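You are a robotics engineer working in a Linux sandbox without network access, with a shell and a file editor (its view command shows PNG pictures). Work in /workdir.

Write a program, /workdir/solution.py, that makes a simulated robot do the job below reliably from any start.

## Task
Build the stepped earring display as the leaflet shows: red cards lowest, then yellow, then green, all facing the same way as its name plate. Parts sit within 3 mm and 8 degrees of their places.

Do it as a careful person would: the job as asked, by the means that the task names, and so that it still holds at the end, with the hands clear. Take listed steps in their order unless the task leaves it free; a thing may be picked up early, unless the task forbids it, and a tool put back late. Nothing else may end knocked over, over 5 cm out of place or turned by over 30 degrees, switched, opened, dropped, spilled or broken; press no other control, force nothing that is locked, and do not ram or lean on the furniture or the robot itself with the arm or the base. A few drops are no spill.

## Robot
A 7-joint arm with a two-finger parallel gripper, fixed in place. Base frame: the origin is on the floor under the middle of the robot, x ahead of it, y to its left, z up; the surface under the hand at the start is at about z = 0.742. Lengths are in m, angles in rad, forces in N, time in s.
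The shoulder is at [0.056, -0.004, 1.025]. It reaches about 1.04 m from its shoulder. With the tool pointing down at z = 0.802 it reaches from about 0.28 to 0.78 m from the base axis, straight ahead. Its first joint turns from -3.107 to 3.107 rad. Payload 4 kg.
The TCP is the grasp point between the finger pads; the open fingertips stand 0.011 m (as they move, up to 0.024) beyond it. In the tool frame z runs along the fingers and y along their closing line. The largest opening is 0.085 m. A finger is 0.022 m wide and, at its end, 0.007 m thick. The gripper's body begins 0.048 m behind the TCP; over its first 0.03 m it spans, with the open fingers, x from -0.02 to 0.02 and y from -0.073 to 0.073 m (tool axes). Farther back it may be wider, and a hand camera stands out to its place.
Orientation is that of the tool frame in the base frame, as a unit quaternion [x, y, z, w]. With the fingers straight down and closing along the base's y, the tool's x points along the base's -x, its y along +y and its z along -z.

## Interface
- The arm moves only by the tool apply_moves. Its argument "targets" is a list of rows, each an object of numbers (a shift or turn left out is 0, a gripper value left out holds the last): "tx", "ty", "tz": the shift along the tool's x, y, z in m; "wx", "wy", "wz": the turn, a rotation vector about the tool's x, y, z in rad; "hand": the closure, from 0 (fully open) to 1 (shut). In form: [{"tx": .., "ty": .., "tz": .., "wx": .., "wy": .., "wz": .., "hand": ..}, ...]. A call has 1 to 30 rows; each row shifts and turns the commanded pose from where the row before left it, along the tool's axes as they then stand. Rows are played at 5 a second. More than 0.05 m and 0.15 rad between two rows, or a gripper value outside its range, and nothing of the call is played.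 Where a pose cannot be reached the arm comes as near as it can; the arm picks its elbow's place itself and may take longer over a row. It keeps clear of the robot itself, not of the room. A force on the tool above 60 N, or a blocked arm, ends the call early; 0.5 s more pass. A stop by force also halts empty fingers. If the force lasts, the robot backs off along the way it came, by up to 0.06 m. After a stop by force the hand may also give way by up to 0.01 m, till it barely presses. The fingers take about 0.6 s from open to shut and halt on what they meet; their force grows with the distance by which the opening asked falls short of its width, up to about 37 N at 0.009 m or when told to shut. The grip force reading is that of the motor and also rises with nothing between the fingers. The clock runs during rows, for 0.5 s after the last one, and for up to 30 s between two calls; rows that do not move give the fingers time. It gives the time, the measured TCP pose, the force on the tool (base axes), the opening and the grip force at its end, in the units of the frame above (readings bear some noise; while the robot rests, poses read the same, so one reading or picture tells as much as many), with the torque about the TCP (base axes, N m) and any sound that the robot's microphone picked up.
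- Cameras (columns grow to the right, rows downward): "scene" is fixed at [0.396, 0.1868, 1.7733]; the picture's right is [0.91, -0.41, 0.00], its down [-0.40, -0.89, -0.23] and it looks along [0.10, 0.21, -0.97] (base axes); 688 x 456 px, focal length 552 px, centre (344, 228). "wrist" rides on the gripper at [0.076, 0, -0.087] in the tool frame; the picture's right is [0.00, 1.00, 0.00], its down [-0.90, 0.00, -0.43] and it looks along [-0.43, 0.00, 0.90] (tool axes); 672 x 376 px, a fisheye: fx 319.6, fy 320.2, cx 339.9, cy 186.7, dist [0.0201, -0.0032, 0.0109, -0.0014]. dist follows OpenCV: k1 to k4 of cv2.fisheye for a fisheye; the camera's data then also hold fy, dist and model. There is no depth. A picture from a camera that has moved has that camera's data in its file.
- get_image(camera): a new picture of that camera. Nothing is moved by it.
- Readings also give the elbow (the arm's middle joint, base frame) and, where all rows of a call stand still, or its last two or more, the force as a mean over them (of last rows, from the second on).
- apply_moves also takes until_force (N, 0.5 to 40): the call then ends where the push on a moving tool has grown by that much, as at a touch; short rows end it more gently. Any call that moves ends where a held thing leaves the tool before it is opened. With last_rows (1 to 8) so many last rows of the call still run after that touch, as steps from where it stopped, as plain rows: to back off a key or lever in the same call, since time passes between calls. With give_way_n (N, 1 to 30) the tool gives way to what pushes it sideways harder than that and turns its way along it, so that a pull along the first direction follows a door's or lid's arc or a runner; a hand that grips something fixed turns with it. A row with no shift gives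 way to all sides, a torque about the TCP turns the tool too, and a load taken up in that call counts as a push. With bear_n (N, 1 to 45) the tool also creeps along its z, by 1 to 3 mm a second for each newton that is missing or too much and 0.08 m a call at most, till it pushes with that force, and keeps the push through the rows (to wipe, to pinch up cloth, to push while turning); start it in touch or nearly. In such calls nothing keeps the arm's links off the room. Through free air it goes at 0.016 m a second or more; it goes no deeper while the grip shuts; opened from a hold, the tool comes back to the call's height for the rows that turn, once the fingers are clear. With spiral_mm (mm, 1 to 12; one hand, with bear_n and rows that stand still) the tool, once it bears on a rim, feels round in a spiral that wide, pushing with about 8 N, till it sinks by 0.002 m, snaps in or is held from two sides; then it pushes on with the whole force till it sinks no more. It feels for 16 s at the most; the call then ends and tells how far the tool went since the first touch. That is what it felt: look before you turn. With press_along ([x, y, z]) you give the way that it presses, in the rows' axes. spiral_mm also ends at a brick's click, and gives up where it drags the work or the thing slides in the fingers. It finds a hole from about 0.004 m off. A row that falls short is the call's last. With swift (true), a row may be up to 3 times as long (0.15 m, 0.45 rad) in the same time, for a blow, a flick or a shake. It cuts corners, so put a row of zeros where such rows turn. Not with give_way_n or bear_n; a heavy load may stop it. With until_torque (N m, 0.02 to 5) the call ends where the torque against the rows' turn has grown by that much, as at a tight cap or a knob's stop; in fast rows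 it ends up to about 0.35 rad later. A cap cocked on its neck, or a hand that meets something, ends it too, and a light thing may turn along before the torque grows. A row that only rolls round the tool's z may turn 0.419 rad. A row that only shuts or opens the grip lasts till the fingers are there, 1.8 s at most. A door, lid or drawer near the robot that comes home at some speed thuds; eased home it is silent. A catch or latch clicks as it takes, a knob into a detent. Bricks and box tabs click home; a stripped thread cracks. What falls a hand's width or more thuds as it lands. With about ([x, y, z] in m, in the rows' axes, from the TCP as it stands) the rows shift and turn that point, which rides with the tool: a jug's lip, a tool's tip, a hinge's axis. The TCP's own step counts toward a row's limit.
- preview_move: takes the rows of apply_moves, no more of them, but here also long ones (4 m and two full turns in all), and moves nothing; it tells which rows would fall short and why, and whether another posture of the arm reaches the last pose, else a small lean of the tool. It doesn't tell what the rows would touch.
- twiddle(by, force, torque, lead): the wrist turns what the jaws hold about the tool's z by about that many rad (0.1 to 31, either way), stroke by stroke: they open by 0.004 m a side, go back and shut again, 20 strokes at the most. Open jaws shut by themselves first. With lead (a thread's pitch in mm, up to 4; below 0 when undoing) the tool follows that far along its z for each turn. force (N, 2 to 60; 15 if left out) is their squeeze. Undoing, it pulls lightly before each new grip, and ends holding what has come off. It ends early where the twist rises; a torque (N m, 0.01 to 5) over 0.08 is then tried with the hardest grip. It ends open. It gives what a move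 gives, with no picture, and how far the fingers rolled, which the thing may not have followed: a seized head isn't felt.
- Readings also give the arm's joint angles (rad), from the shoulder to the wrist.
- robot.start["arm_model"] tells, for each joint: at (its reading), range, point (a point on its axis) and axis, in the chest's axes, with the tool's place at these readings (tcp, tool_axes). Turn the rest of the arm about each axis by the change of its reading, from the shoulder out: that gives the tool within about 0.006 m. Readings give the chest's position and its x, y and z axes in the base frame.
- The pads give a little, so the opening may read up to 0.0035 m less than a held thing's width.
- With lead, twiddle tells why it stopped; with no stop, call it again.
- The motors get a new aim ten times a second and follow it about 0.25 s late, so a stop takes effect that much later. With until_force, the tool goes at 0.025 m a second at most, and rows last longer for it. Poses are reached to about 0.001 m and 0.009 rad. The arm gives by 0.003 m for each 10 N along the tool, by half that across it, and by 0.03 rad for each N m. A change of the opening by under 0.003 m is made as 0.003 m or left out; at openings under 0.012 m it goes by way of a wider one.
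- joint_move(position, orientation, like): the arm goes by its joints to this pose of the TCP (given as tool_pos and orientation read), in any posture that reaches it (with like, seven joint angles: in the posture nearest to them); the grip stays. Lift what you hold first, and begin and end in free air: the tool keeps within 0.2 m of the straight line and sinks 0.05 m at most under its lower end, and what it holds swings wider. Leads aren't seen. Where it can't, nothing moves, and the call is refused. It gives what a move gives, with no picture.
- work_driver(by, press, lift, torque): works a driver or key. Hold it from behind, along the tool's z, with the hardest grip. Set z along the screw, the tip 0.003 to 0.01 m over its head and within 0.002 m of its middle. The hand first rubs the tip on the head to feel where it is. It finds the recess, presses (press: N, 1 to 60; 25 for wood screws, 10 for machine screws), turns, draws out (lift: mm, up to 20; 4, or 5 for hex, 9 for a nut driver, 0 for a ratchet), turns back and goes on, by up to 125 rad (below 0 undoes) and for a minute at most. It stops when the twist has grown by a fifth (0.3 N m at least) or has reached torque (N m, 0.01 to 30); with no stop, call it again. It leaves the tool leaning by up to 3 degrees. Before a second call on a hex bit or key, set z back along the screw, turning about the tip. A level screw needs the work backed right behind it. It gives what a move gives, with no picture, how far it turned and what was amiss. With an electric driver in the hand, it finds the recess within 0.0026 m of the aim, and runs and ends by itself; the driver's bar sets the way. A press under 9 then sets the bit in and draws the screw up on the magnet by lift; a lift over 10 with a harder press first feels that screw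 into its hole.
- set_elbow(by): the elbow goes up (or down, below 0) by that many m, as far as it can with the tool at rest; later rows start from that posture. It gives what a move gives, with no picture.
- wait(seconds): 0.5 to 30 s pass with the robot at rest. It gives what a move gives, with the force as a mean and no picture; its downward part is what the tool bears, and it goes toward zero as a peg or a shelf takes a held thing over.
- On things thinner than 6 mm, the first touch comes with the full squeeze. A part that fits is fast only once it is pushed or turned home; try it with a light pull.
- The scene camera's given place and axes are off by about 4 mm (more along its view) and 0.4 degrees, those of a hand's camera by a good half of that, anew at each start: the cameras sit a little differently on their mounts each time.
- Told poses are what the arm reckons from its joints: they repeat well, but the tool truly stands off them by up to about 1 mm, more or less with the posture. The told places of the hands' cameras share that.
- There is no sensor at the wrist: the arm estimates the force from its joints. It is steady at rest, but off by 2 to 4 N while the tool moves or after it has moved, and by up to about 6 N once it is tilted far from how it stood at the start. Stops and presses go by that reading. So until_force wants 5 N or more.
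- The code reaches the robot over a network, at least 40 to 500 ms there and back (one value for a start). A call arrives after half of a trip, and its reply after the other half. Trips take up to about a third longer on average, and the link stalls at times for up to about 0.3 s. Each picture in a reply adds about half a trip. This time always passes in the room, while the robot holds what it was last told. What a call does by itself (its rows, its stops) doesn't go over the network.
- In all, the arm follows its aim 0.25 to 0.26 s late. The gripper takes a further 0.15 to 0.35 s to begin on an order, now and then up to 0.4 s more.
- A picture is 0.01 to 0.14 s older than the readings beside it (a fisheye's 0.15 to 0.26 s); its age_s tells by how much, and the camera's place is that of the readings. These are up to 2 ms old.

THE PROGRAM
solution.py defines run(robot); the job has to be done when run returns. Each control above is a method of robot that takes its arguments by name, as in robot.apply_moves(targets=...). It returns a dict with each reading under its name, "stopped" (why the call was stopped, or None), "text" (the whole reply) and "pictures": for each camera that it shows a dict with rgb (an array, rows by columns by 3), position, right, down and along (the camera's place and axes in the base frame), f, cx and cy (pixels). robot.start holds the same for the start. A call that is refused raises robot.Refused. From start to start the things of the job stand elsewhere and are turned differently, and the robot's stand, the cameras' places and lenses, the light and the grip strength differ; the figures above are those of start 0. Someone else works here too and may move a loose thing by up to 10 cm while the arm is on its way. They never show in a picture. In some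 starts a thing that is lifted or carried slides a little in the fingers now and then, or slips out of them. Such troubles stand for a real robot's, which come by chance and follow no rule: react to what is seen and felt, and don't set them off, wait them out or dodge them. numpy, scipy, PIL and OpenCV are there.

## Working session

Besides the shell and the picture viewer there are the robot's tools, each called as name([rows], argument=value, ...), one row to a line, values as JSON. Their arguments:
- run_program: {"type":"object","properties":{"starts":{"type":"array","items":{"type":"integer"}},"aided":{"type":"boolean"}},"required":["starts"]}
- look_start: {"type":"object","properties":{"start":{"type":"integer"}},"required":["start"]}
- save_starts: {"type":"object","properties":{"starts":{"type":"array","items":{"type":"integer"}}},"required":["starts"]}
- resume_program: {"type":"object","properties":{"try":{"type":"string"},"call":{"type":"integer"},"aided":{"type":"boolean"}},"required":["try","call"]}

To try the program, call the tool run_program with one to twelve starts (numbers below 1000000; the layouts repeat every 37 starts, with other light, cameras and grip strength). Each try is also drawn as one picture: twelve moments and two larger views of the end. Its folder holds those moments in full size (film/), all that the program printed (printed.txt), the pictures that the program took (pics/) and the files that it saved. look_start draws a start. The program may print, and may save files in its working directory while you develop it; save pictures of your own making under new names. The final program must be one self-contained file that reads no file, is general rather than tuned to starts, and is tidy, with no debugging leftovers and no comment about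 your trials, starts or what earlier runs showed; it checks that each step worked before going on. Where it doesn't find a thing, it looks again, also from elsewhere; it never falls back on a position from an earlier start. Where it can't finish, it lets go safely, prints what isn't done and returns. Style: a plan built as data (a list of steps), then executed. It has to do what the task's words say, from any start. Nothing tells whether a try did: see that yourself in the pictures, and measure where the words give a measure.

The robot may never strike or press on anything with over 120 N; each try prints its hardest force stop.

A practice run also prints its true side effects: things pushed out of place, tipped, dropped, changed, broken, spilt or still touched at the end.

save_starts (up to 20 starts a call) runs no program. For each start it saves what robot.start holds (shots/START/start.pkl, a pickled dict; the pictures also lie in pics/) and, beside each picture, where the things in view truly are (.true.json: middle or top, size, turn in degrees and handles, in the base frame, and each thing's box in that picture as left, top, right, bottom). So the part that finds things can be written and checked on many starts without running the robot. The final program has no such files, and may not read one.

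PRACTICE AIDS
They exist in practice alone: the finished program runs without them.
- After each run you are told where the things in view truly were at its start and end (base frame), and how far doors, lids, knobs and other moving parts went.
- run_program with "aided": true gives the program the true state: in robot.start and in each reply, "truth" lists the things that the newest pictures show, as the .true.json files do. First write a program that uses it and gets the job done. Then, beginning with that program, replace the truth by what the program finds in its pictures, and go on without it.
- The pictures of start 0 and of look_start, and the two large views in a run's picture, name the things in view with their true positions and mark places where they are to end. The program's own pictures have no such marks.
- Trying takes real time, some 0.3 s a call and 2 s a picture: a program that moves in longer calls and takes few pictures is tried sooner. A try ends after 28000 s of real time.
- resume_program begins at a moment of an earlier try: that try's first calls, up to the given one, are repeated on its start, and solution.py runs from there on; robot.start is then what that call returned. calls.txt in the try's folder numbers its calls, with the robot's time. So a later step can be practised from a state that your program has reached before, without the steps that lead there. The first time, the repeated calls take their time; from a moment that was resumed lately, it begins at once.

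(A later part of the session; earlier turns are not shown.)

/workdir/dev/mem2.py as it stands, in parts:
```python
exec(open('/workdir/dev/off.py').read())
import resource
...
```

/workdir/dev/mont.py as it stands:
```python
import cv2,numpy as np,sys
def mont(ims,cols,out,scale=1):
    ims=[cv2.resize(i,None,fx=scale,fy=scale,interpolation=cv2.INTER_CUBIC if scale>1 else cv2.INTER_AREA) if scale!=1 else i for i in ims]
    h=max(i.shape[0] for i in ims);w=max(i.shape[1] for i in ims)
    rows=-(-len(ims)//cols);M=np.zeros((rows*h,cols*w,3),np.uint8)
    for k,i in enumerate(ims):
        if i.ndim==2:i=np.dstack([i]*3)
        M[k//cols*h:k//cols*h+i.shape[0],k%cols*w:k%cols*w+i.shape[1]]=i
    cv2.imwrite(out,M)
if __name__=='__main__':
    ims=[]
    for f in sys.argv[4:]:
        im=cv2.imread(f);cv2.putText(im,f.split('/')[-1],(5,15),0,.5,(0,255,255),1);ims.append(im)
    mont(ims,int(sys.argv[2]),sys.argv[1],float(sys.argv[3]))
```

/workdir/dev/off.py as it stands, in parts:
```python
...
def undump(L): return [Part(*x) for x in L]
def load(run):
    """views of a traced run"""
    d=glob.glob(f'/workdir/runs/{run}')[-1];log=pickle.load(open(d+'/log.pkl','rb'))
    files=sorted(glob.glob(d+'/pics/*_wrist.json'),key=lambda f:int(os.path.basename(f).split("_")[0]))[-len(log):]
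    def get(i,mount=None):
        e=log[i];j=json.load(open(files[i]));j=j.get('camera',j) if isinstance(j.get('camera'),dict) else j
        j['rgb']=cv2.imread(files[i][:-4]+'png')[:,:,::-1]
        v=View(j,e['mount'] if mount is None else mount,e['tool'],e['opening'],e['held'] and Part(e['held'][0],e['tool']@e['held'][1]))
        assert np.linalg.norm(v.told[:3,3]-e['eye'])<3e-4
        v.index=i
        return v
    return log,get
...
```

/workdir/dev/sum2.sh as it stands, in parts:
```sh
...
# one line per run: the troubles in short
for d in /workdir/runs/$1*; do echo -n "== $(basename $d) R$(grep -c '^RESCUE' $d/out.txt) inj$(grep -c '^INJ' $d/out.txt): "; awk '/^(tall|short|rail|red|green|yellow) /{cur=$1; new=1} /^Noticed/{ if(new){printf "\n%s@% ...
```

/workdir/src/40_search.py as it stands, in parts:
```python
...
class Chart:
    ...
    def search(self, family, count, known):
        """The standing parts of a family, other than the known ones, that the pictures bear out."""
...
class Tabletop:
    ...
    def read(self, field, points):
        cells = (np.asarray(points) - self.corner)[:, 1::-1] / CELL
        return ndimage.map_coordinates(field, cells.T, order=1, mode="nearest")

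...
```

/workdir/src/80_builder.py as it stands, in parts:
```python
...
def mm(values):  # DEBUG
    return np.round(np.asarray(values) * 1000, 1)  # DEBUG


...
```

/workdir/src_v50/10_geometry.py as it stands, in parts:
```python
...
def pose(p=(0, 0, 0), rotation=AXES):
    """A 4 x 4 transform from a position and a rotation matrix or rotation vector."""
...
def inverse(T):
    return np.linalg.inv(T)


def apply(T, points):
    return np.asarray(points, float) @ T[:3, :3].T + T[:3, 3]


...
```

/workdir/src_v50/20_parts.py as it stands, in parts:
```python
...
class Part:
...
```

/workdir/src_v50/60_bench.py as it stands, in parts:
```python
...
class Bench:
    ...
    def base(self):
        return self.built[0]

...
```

```bash
cd /workdir && cat > dev/steps.py <<'E'
# steps.py run [from n] : rescue steps in the base's frame
exec(open('/workdir/dev/off.py').read())
import re
r=sys.argv[1];log,get=load(r);txt=open(glob.glob('/workdir/runs/'+r)[-1]+'/out.txt').read().split('RESCUE ')[1:]
a,n=map(int,(sys.argv[2:]+[0,99])[:2]) if len(sys.argv)>2 else (0,99)
rows=[]
for t in txt:
    m=re.search(r'found (\d+)',t)
    if t.startswith('missing'): continue
    if not m: rows.append('notfound');continue
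    i=int(m.group(1));e=log[i];P=Part(e['seek'][1],e['found']);base=undump(e['built'])[0]
    s='%d %s %s %s'%(i,P.kind[0],mm(apply(inverse(base.pose),P.middle)).astype(int),P.pose[2,:3].round(1))
    for pat in(r'direct \S+ side \S+',r'route (\d+ of \d+ cost \S+)',r'  ((press|push) \S+ \[.*\])',r'touched \S+',r'slid .*',r'shut \S+ \S+',r'Noticed: (.{25})'):
        m=re.search(pat,t)
        if m: s+=' '+m.group(min(1,len(m.groups())))
    rows.append(re.sub(r' +',' ',s).replace('direct inf side inf','').replace('touched','t').replace('[ ','['))
print(*rows[a:a+n],sep='\n')
E
python dev/steps.py 051_start256 5 24; echo; python dev/steps.py 051_start228 2 50
```

```text
97 t [48 139 11] [-0.8 0.6 -0. ] direct 7.1 side 1.6 t 1.1 shut 21.6 21.6
103 t [216 -101 30] [-0. -0. 1.] shut 21.6 21.6 the part has slipped out 
166 g [-92 31 45] [-0. -0.4 0.9]  9 of 99 cost 8.08 push 2.3 [-26.1 42.7 0. ] slid 50.6 
171 g [-94 30 43] [0. -0.5 0.9]  10 of 99 cost 7.68 push 2.3 [30.5 -39.7 0. ] slid 50.4 
176 g [-93 29 43] [-0. -0.5 0.9]  10 of 99 cost 7.66 push 2.2 [30.7 -39.4 0. ] slid 49.9 
181 g [-94 29 43] [-0. -0.5 0.9]  10 of 99 cost 7.66 push 2.1 [30.8 -39.4 0. ] slid 50.1 
186 g [-94 29 43] [-0. -0.5 0.9]  the fallen green card can
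199 g [-94 29 43] [0. -0.5 0.9]  10 of 99 cost 7.67 push 5.7 [-30.5 39.6 0. ] slid 50.1 
204 g [-94 29 43] [0. -0.5 0.9]  10 of 99 cost 7.67 push 5.1 [-30.3 39.8 0. ] slid 50.5 
209 g [-94 29 43] [0. -0.5 0.9]  10 of 99 cost 7.67 push 2.1 [30.3 -39.8 0. ] slid 49.7 
214 g [-94 29 43] [-0. -0.5 0.9]  10 of 99 cost 7.66 push 2.2 [30.7 -39.5 0. ] slid 50.4 
219 g [-94 29 43] [-0. -0.5 0.9]  the fallen green card can
232 g [-93 29 43] [-0. -0.5 0.9]  11 of 99 cost 7.60 push 4.4 [-30.4 39.7 0. ] slid 50.7 
237 g [-94 29 42] [0. -0.5 0.9]  11 of 99 cost 7.60 push 3.8 [-30.3 39.8 0. ] slid 49.9 
242 g [-94 29 42] [0. -0.5 0.9]  11 of 99 cost 7.61 push 1.9 [30.4 -39.7 0. ] slid 50.4 
247 g [-94 29 42] [-0. -0.5 0.9]  11 of 99 cost 7.59 push 4.1 [-30.2 39.8 0. ] slid 50.1 
252 g [-93 29 43] [0. -0.5 0.9]  the fallen green card can
279 g [-93 30 43] [0. -0.5 0.9]  11 of 99 cost 7.60 push 2.9 [-30.1 39.9 0. ] slid 50.3 
284 g [-93 30 43] [0. -0.5 0.9]  11 of 99 cost 7.61 push 2.8 [-30. 40. 0.] slid 50.0 
289 g [-93 30 43] [0. -0.5 0.9]  11 of 99 cost 7.61 push 1.8 [30.1 -39.9 0. ] slid 50.1 
294 g [-93 30 43] [0. -0.5 0.9]  11 of 99 cost 7.61 push 2.9 [-30. 40. 0.] slid 50.1 
299 g [-93 30 43] [0. -0.5 0.9]  the fallen green card can
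312 g [-93 29 43] [-0. -0.5 0.9]  10 of 99 cost 7.66 push 2.7 [-30.2 39.8 0. ] slid 50.3 
317 g [-93 29 43] [-0. -0.5 0.9]  10 of 99 cost 7.65 push 2.5 [-29.9 40.1 0. ] slid 50.2 

111 g [305 -303 1] [0. 1. -0.] direct 41.7 side inf press 0.8 [-41.5 -11. -127.5] t -0.9 slid 42.4 
116 g [299 -345 1] [-0. 1. -0.] direct 0.0 side inf
122 g [299 -345 1] [0. 1. 0.] direct 138.3 side inf 10 of 20 cost 0.60 press 1.0 [48. -12. -523.6] t -1.5 slid 50.8 
127 g [328 -307 1] [0. 1. 0.]  11 of 11 cost 0.09 press 2.0 [6. 0. -2618.] t -1.0 slid 5.8 
132 g [325 -301 1] [-0. 1. -0.] direct 42.9 side inf 5 of 5 cost 0.04 press 0.7 [0. -6. 1047.2] t -1.2 slid 5.2 
137 g [329 -303 1] [-0. 1. -0.] direct 44.7 side inf 3 of 3 cost 0.03 press 0.6 [0. 0. 785.4] t -0.9 slid 0.7 
142 g [334 -304 1] [-0. 1. 0.] direct 42.7 side inf 4 of 4 cost 0.03 press 0.6 [0. 6. 785.4] t -1.3 slid 6.3 
147 g [335 -304 1] [-0. 1. -0.] direct 42.7 side inf 3 of 3 cost 0.02 press 0.6 [0. 6. 523.6] t -1.3 slid 5.6 
152 g [335 -305 1] [-0. 1. -0.] direct 40.1 side inf press 0.9 [-44.8 -12. 568.3] t -0.8 slid 44.9 
157 g [329 -349 1] [-0. 1. -0.] direct 0.0 side inf
163 g [328 -349 1] [0. 1. 0.] direct 138.4 side inf 11 of 19 cost 0.68 press 0.8 [42. 18. 1047.2] t -1.4 slid 42.2 
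168 g [330 -304 1] [-0. 1. 0.] direct 107.5 side inf 8 of 8 cost 0.07 press 2.1 [0. 0. 2094.4] t -1.1 slid 17.2 
173 g [342 -317 1] [-0. 1. 0.] direct 38.4 side inf 7 of 7 cost 0.06 press 0.5 [6. 18. 1047.2] t -1.2 slid 19.0 
178 g [333 -313 1] [-0. 1. -0.] direct 40.7 side inf 5 of 5 cost 0.04 press 0.6 [6. 6. 1047.2] t -1.4 slid 7.8 
183 g [334 -313 1] [-0. 1. -0.] direct 35.1 side inf 4 of 4 cost 0.04 press 0.5 [6. 6. 785.4] t -1.0 slid 8.3 the fallen green card can
196 g [335 -313 1] [-0. 1. -0.] direct 41.9 side inf 4 of 4 cost 0.04 press 0.5 [6. 6. 785.4] t -1.3 slid 9.2 
201 g [335 -315 1] [-0. 1. -0.] direct 43.5 side inf 5 of 5 cost 0.04 press 0.4 [6. 12. 785.4] t -1.5 slid 13.2 
206 g [328 -311 1] [-0. 1. -0.] direct 41.0 side inf press 0.8 [-38. -10.2 560.2] t -0.9 slid 36.9 
211 g [321 -348 1] [-0. 1. -0.] direct 0.0 side inf shut 2.5 2.4 the part has slipped out 
245 y [-7 23 80] [-0. -0.8 0.6]  2 of 86 cost 10.38 push 6.0 [-36.8 -15.6 -0. ] slid 35.4 stopped
250 y [-8 22 80] [-0. -0.8 0.6]  2 of 85 cost 10.37 push 0.2 [20.8 -45.5 0. ] slid 50.5 
255 y [28 4 63] [-0. -1. 0.]  28 of 80 cost 8.45 press 1.6 [36.6 -114.3 598.4] t -1.7 slid 119.9 
260 y [147 -7 1] [-0. 1. -0.] direct 139.0 side inf 21 of 49 cost 0.62 press 0.6 [-54. -120. -261.8] t -1.1 slid 133.2 
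265 y [234 -101 1] [-0. 1. -0.] direct 139.5 side inf 28 of 28 cost 0.23 press 0.6 [-144. -168. 0.] t -1.0 slid 220.9 
270 y [326 -296 1] [-0. 1. -0.] direct 42.4 side inf press 1.0 [-52. -14. 125.7] t -1.0 slid 53.5 
275 y [317 -344 1] [-0. 1. -0.] direct 0.3 side inf press 0.7 [-4.6 -1.2 3.7] t -0.8 slid 4.2 
280 y [316 -348 1] [-0. 1. -0.] direct 0.3 side inf
286 y [316 -349 1] [0. 1. 0.] direct 144.0 side inf 12 of 20 cost 0.79 press 1.3 [48. 6. -1047.2] t -1.4 slid 45.6 
291 y [329 -303 1] [0. 1. 0.]  8 of 8 cost 0.07 press 1.7 [0. 0. -2094.4] t -1.2 slid 2.3 
296 y [326 -286 1] [-0. 1. 0.] direct 115.2 side inf 8 of 8 cost 0.06 press 1.0 [-12. -12. 1570.8] t -1.1 slid 15.4 
301 y [334 -306 1] [-0. 1. -0.] direct 49.8 side inf 4 of 4 cost 0.03 press 0.5 [0. 6. 785.4] t -0.8 slid 6.7 
306 y [335 -307 1] [-0. 1. -0.] direct 35.6 side inf 4 of 4 cost 0.03 press 0.5 [0. 6. 785.4] t -1.0 slid 5.8 
311 y [330 -307 1] [-0. 1. -0.] direct 45.5 side inf 2 of 2 cost 0.02 press 0.3 [0. 0. 523.6] t -0.9 slid 0.6 
316 y [333 -308 1] [-0. 1. -0.] direct 43.7 side inf press 0.8 [-41.4 -11.1 518.8] t -1.3 slid 40.6 
321 y [327 -347 1] [-0. 1. -0.] direct 0.3 side inf press 0.8 [-3.2 -0.9 73.2] t -1.1 slid 3.3 the fallen yellow card ca
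334 y [326 -352 1] [-0. 1. -0.] direct 0.3 side inf
340 y [326 -352 1] [0. 1. 0.] direct 144.6 side inf 12 of 20 cost 0.95 press 1.3 [48. 18. -1047.2] t -1.2 slid 45.7 
345 y [328 -303 1] [0. 1. 0.]  8 of 8 cost 0.07 press 1.8 [0. 0. -2094.4] t -1.0 slid 1.8 
350 y [314 -295 1] [-0. 1. 0.] direct 99.9 side inf 8 of 8 cost 0.06 press 0.6 [0. -18. 1309.] t -1.0 slid 18.3 
355 y [337 -304 1] [-0. 1. 0.] direct 48.3 side inf 4 of 4 cost 0.03 press 0.8 [0. 6. 785.4] t -0.9 slid 6.0 
360 y [337 -305 1] [-0. 1. -0.] direct 46.8 side inf 4 of 4 cost 0.03 press 0.7 [0. 6. 785.4] t -1.0 slid 1.4 
365 y [340 -304 1] [-0. 1. -0.] direct 38.9 side inf press 1.4 [-46.6 -12.5 471.9] t -1.3 slid 46.4 
370 y [332 -350 1] [-0. 1. -0.] direct 0.3 side inf
376 y [332 -350 1] [0. 1. 0.] direct 144.7 side inf 12 of 20 cost 0.75 press 1.1 [42. 24. -1047.2] t -1.4 slid 41.4 
381 y [327 -304 1] [0. 1. 0.]  8 of 8 cost 0.07 press 1.7 [0. 0. -2094.4] t -1.3 slid 0.8 
386 y [317 -303 1] [-0. 1. 0.] direct 92.3 side inf 7 of 7 cost 0.06 press 0.6 [6. -12. 1309.] t -1.1 slid 12.0 
391 y [327 -296 1] [-0. 1. 0.] direct 41.8 side inf 4 of 4 cost 0.03 press 0.6 [-6. -6. 785.4] t -1.2 slid 7.9 
396 y [332 -303 1] [-0. 1. -0.] direct 45.0 side inf 2 of 2 cost 0.02 press 0.6 [0. 0. 523.6] t -1.3 slid 0.8 
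401 y [335 -306 1] [-0. 1. -0.] direct 44.1 side inf press 1.0 [-44.1 -11.9 517.1] t -1.0 slid 44.8 
406 y [328 -349 1] [-0. 1. -0.] direct 0.3 side inf
```

```bash
cd /workdir && ls && wc -l src/*.py && cat build.sh && cat dev/trace.py && cat dev/ed.py
```

```text
build.sh
dev
pics
runs
shots
solution.py
src
src_v17
src_v24
src_v42
src_v47
src_v50
start0
    31 src/00_head.py
   175 src/10_geometry.py
   138 src/20_parts.py
   253 src/30_vision.py
   233 src/40_search.py
   154 src/45_fallen.py
   157 src/50_arm.py
   204 src/60_bench.py
   202 src/70_grasp.py
   129 src/75_slide.py
   596 src/80_builder.py
    54 src/90_plan.py
  2326 total
#!/bin/sh
cd /workdir && cat src/*.py dev/trace.py > solution.py && python -c "import solution" && rm -rf __pycache__

import pickle as _pickle, sys as _sys, time as _time, traceback as _tb
_LOG=[]
np.set_printoptions(precision=2,suppress=True,linewidth=200)
def _dump(parts): return [(p.kind,p.pose.copy(),p.slotted) for p in parts]
_snap=Bench.snap
def _snap2(self):
    v=_snap(self)
    tag='/'.join(f.name for f in _tb.extract_stack()[-5:-1] if f.name[0] not in '<_')
    v.index=len(_LOG)
    _LOG.append(dict(tag=tag,tool=v.tool,opening=v.opening,mount=self.mount.copy(),held=self.held and (self.held.kind,self.held.pose.copy()),built=_dump(self.built),loose=_dump(self.loose),t=self.arm.reading['t'],eye=v.told[:3,3].copy(),table=self.table,lost=_dump(self.lost)))
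    if self.top and not hasattr(self,'_saved'): self._saved=1;_pickle.dump({k:(np.float32(x) if k in('grid','fields') else x) for k,x in self.top.__dict__.items()},open('top.pkl','wb'))
    return v
Bench.snap=_snap2
_ff=find_fallen
def find_fallen(views,lost,near,top,others):
    _LOG[-1]['seek']=([v.index for v in views],lost.kind,lost.pose.copy(),near.copy());out=_ff(views,lost,near,top,others);_LOG[-1]['found']=out.part.pose if out.merit>.42 else None
    return out
_run=run
class _Spy:
    def __init__(s,r): s.r=r;s.start=r.start;s.Refused=r.Refused;s.n=0;s.f=open('moves.txt','w');s.log=[]
    def __getattr__(s,name):
        def call(**k):
            s.n+=1
            out=getattr(s.r,name)(**k)
            if 'tool_pos' in out:
                s.log.append((s.n,name,k,{a:b for a,b in out.items() if a!='pictures'}))
                print(s.n,name,len(k.get('targets',())),'t',out['t'],np.array(out['tool_pos'])*1000,'q',np.array(out['joint angles']),'F',out['ft_force'],'op',out['opening'],out['stopped'] or '',file=s.f,flush=True)
            elif 'truth' in out: s.log.append((s.n,name,k,{'truth':out['truth']}))
            return out
        return call
def run(robot):
    t0=_time.process_time()
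    spy=_Spy(robot);_pickle.dump(robot.start,open('start.pkl','wb'));_out=_sys.stdout;_sys.stdout=open('out.txt','w',buffering=1)
    try: _run(spy)
    except Exception: print(''.join(_tb.format_exc().splitlines(True)[-7:]),spy.log[-1][3].get('text'))
    finally:
        _pickle.dump(spy.log,open('calls.pkl','wb'))
        _pickle.dump(_LOG,open('log.pkl','wb'))
        _sys.stdout=_out
        print('cpu %.0f pics %d'%(_time.process_time()-t0,len(_LOG)))
def sub(f,a,b,n=1):
    f='/workdir/src/'+f;s=open(f).read(); assert a in s,(f,a); open(f,'w').write(s.replace(a,b,n))
def between(f,a,b,new):
    f='/workdir/src/'+f;s=open(f).read(); i=s.index(a); j=s.index(b,i) if b else len(s); open(f,'w').write(s[:i]+new+s[j:])
```

```bash
cd /workdir && cat src/00_head.py src/10_geometry.py src/20_parts.py
```

```text
"""Builds the stepped earring display.

The job is the list PLAN at the end of this file. Every part is found in pictures, measured by
fitting its outline to them, carried to its seat, lowered until it touches and then checked.
Lengths are in metres, angles in radians, and poses are 4 x 4 transforms.
"""

import itertools
from collections import Counter, namedtuple
from functools import cached_property, lru_cache

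import cv2
import numpy as np
from scipy import ndimage
from scipy.sparse import csr_matrix
from scipy.sparse.csgraph import dijkstra
from scipy.spatial.transform import Rotation


class Trouble(Exception):
    """A step did not work out; it may be tried again."""


class Dropped(Trouble):
    """The part has left the fingers."""


class FellShort(Trouble):
    """The arm has not reached the pose asked for."""


# ---------------------------------------------------------------- geometry

UP = np.array([0.0, 0.0, 1.0])
AXES = np.eye(3)


def unit(v):
    v = np.asarray(v, float)
    return v / (np.linalg.norm(v, axis=-1, keepdims=True) + 1e-12)


def pose(p=(0, 0, 0), rotation=AXES):
    """A 4 x 4 transform from a position and a rotation matrix or rotation vector."""
    rotation = np.asarray(rotation, float)
    T = np.eye(4)
    T[:3, :3] = rotation if rotation.ndim == 2 else cv2.Rodrigues(rotation)[0]
    T[:3, 3] = p
    return T


def shift(x=0.0, y=0.0, z=0.0):
    return pose((x, y, z))


def turn(x=0.0, y=0.0, z=0.0):
    return pose(rotation=(x, y, z))


def inverse(T):
    return np.linalg.inv(T)


def apply(T, points):
    return np.asarray(points, float) @ T[:3, :3].T + T[:3, 3]


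def moved(T, by=(0, 0, 0), spin=(0, 0, 0)):
    """T shifted, and turned about its own origin, along the axes of the frame it is given in."""
    return pose(T[:3, 3] + by, pose(rotation=spin)[:3, :3] @ T[:3, :3])


def raised(T, height):
    return moved(T, height * UP)


def leant(T, angle, pivot):
    """T leaning about a line along its x at the height pivot."""
    return T @ shift(z=pivot) @ turn(x=angle) @ shift(z=-pivot)


def difference(T, S):
    """The shift and the rotation vector with which moved() takes S to T."""
    return T[:3, 3] - S[:3, 3], Rotation.from_matrix(T[:3, :3] @ S[:3, :3].T).as_rotvec()


def distance(T, S):
    return float(np.linalg.norm(T[:3, 3] - S[:3, 3]))


def heading(T):
    return float(np.arctan2(T[1, 0], T[0, 0]))


def tilt(T):
    return float(np.arccos(np.clip(T[2, 2], -1, 1)))


def levelled(T):
    return pose(T[:3, 3], (0, 0, heading(T)))


def wrap(angle):
    return (angle + np.pi) % (2 * np.pi) - np.pi


def edge_rows(points, along, inward, dark):
    """Edge samples as rows: point, tangent, inward direction, 1 where the inside is darker."""
    rows = np.empty((len(points), 10))
    rows[:, 0:3], rows[:, 3:6], rows[:, 6:9], rows[:, 9] = points, along, inward, dark
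    return rows


def line(a, b, inward, spacing, dark=0):
    count = max(2.0, np.linalg.norm(b - a) / spacing)
    s = np.linspace(0.6 / count, 1 - 0.6 / count, max(4, int(count)))[:, None]
    return edge_rows(a + s * (b - a), unit(b - a), inward, dark)


def circle(centre, radius, spacing, dark=0):
    count = max(12, int(round(2 * np.pi * radius / spacing)))
    angle = np.arange(count) * 2 * np.pi / count
    out = np.column_stack([np.cos(angle), np.sin(angle), np.zeros(count)])
    return edge_rows(centre + radius * out, np.cross(UP, out), -out, dark)


class Box:
    def __init__(self, low, high, spacing=0.004):
        self.low, self.high, self.spacing = np.array(low, float), np.array(high, float), spacing

    def edges(self, eye):
        rows = []
        ends = (self.low, self.high)
        faces = (eye < self.low, eye > self.high)
        for i, j, k in ((0, 1, 2), (1, 2, 0), (2, 0, 1)):
            for s, t in itertools.product((0, 1), repeat=2):
                if faces[s][j] or faces[t][k]:
                    a = self.low.copy()
                    a[j], a[k] = ends[s][j], ends[t][k]
                    b = a.copy()
                    b[i] = self.high[i]
                    rows.append(line(a, b, (1 - 2 * s) * AXES[j] + (1 - 2 * t) * AXES[k], self.spacing))
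        return rows

    def hides(self, eye, points, grow):
        ray = points - eye + 1e-12
        a, b = (self.low - grow - eye) / ray, (self.high + grow - eye) / ray
        enter, leave = np.minimum(a, b).max(1), np.maximum(a, b).min(1)
        return (enter < leave) & (enter < 1) & (leave > 0)

    def gap(self, points):
        """Distance of points from the solid, below zero inside it."""
        d = np.maximum(self.low - points, points - self.high)
        return np.linalg.norm(np.maximum(d, 0), axis=1) + np.minimum(d.max(1), 0)

    def skin(self, spacing):
        ticks = [np.linspace(a, b, max(2, int(np.ceil((b - a) / spacing)) + 1))
                 for a, b in zip(self.low, self.high)]
        points = np.stack(np.meshgrid(*ticks), -1).reshape(-1, 3)
        return points[self.gap(points) > -1e-9]


class Cylinder:
    """Stands along z on the point foot; its upper rim may be chamfered."""

    def __init__(self, foot, radius, height, chamfer=0.0, spacing=0.0015):
        self.foot, self.radius, self.height = np.array(foot, float), radius, height
        self.chamfer, self.spacing = chamfer, spacing

    def edges(self, eye):
        to_eye = eye - self.foot
        far = max(np.hypot(*to_eye[:2]), 1.001 * self.radius)
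        shoulder = (self.height - self.chamfer) * UP
        rows = []
        for centre, radius, open_end in (
                (self.foot, self.radius, to_eye[2] < 0),
                (self.foot + self.height * UP, self.radius - self.chamfer, to_eye[2] > self.height)):
            rim = circle(centre, radius, self.spacing)
            rows.append(rim if open_end else rim[-rim[:, 6:9] @ to_eye > radius])
        for side in (-1, 1):
            angle = np.arctan2(to_eye[1], to_eye[0]) + side * np.arccos(self.radius / far)
            out = np.array([np.cos(angle), np.sin(angle), 0])
            start = self.foot + self.radius * out
            rows.append(line(start, start + shoulder, -out, self.spacing))
        return rows

    def hides(self, eye, points, grow):
        ray, start = points - eye + 1e-12, eye - self.foot
        a, b = (ray[:, :2] ** 2).sum(1), ray[:, :2] @ start[:2]
        root = np.sqrt(np.maximum(b * b - a * (start[:2] @ start[:2] - (self.radius + grow) ** 2), 0))
        low, high = (-grow - start[2]) / ray[:, 2], (self.height + grow - start[2]) / ray[:, 2]
        enter = np.maximum((-b - root) / a, np.minimum(low, high))
        leave = np.minimum((-b + root) / a, np.maximum(low, high))
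        return (enter < leave) & (enter < 1) & (leave > 0)

    def gap(self, points):
        q = points - self.foot
        d = np.column_stack([np.hypot(q[:, 0], q[:, 1]) - self.radius,
                             np.maximum(-q[:, 2], q[:, 2] - self.height)])
        return np.linalg.norm(np.maximum(d, 0), axis=1) + np.minimum(d.max(1), 0)

    def skin(self, spacing):
        heights = np.linspace(0, self.height, int(np.ceil(self.height / spacing)) + 1)
        return np.vstack([circle(self.foot + z * UP, self.radius, spacing)[:, :3] for z in heights])


# ---------------------------------------------------------------- the parts
# A part's origin is the middle of its underside. Its front, if it has one, looks along -y.

BOARD = 0.016             # thickness of the base and of a rail
PIN = 0.014               # height of the pins on the base and on the posts
PIN_X = 0.105
ROW_PITCH = 0.055
RISE = 0.030              # from one row to the next
RAIL_LENGTH = 0.240
SLOT_PITCH = 0.062
SLOT_DEPTH = 0.011
SLOT_FLOOR = BOARD - SLOT_DEPTH
POST_RADIUS = 0.0108
CARD_HEIGHT = 0.060
BAND = 0.016              # the coloured strip at the top of a card's front
COLOURS = ("red", "yellow", "green")

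# marks: (edge samples, normal of the face that bears them); width: what the jaws span;
# depth: how far the part sinks from its first touch until it is home
Shape = namedtuple("Shape", "family solids marks height width depth")


def pin(x, y, z):
    return Cylinder((x, y, z), 0.0038, PIN, chamfer=0.0008)


def base_shape():
    pins = [pin(side * PIN_X, row * ROW_PITCH, BOARD) for side in (-1, 1) for row in (-1, 0, 1)]
    return Shape("base", [Box((-0.125, -0.08, 0), (0.125, 0.08, BOARD))] + pins, [], BOARD, 0.16, 0)


def post_shape(height):
    solids = [Cylinder((0, 0, 0), POST_RADIUS, height), pin(0, 0, height)]
    return Shape("post", solids, [], height, 0.022, PIN)


def rail_shape():
    below, rows = ([circle(np.array([side * PIN_X, 0, z]), 0.00445, 0.0015, dark=1) for side in (-1, 1)]
                   for z in (0, BOARD))
    for slot, side in itertools.product((-1, 0, 1), (-1, 1)):
        flank = np.array([slot * SLOT_PITCH, side * 0.00175, BOARD])
        end = np.array([slot * SLOT_PITCH + side * 0.0228, 0, BOARD])
        rows.append(line(flank - 0.021 * AXES[0], flank + 0.021 * AXES[0], -side * AXES[1], 0.003, dark=1))
        rows.append(line(end - 0.0007 * AXES[1], end + 0.0007 * AXES[1], -side * AXES[0], 0.0004, dark=1))
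    body = Box((-RAIL_LENGTH / 2, -0.013, 0), (RAIL_LENGTH / 2, 0.013, BOARD))
    return Shape("rail", [body], [(np.vstack(rows), UP), (np.vstack(below), -UP)], BOARD, 0.026, PIN)


def card_shape():
    body = Box((-0.022, -0.0012, 0), (0.022, 0.0012, CARD_HEIGHT), spacing=0.0015)
    middle = np.array([0, -0.0012, CARD_HEIGHT - BAND])
    border = line(middle - 0.02 * AXES[0], middle + 0.02 * AXES[0], UP, 0.003, dark=1)
    return Shape("card", [body], [(border, -AXES[1])], CARD_HEIGHT, 0.0024, SLOT_DEPTH)


def table_edge_shape():
    return Shape("edge", [], [(line(-0.12 * AXES[0], 0.12 * AXES[0], AXES[1], 0.004), UP)], 0, 0, 0)


SHAPES = {"base": base_shape(), "rail": rail_shape(), "table edge": table_edge_shape(),
          "short post": post_shape(RISE), "tall post": post_shape(2 * RISE),
          **{f"{colour} card": card_shape() for colour in COLOURS}}
KIT = {"rail": 3, "short post": 2, "tall post": 2, **{f"{colour} card": 3 for colour in COLOURS}}
SLOT_WALLS = Box((-0.03, -0.013, -0.005), (0.03, 0.013, SLOT_DEPTH))


class Part:
    def __init__(self, kind, at, slotted=False):
        self.kind, self.shape, self.pose = kind, SHAPES[kind], at
        self.slotted = slotted      # a card whose foot is hidden in a slot

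    @property
    def middle(self):
        return apply(self.pose, self.shape.height / 2 * UP)

    @property
    def skin(self):
        return apply(self.pose, skin(self.kind))

    @property
    def solids(self):
        return self.shape.solids + [SLOT_WALLS] * self.slotted

    def edges(self, eye):
        """The edge samples that face the eye, in the robot's frame."""
        eye = apply(inverse(self.pose), eye)
        rows = [r for solid in self.shape.solids for r in solid.edges(eye)]
        rows += [r[unit(eye - r[:, :3]) @ normal > 0.12] for r, normal in self.shape.marks]
        rows = np.vstack(rows)
        rows[:, :9] = (rows[:, :9].reshape(-1, 3) @ self.pose[:3, :3].T).reshape(-1, 9)
        rows[:, :3] += self.pose[:3, 3]
        return rows

    def hides(self, eye, points, grow):
        back = inverse(self.pose)
        eye, points = apply(back, eye), apply(back, points)
        return np.any([solid.hides(eye, points, grow) for solid in self.solids], axis=0)

    def gap(self, points):
        points = apply(inverse(self.pose), points)
        return min(float(solid.gap(points).min()) for solid in self.solids)


@lru_cache(maxsize=None)
def skin(kind):
    """Points on a part's surface, in its own frame."""
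    return np.vstack([solid.skin(0.008) for solid in SHAPES[kind].solids])


# ---------------------------------------------------------------- the hand

WIDEST = 0.085


def fingertip(opening):
    """How far the fingertips stand beyond the TCP; the fingers swing on 57.5 mm links."""
    return float(np.sqrt(0.0575 ** 2 - (opening / 2 - 0.0057) ** 2)) - 0.033


def finger_boxes(opening):
    inner, tip = opening / 2, fingertip(opening)
    layers = ((0.011, inner + 0.0075, tip - 0.039, tip),
              (0.008, inner + 0.015, tip - 0.040, tip - 0.007),
              (0.014, inner + 0.022, tip - 0.046, tip - 0.038),
              (0.018, inner + 0.034, tip - 0.058, tip - 0.044),
              (0.020, min(inner + 0.048, 0.075), tip - 0.074, tip - 0.056),
              (0.020, min(inner + 0.062, 0.075), -0.1, tip - 0.072))
    return [Box(*np.sort([(-x, side * inner, back), (x, side * outer, front)], axis=0))
            for side in (-1, 1) for x, outer, back, front in layers]


@lru_cache(maxsize=None)
def hand_skin(opening):
    """Points on the fingers, the hand's camera and the body up to the wrist, in the tool's frame."""
    bulk = (Cylinder((0, 0, -0.34), 0.045, 0.275), Box((0.05, -0.022, -0.13), (0.1, 0.022, -0.075)))
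    return np.vstack([box.skin(0.008) for box in finger_boxes(opening)] + [solid.skin(0.02) for solid in bulk])
```

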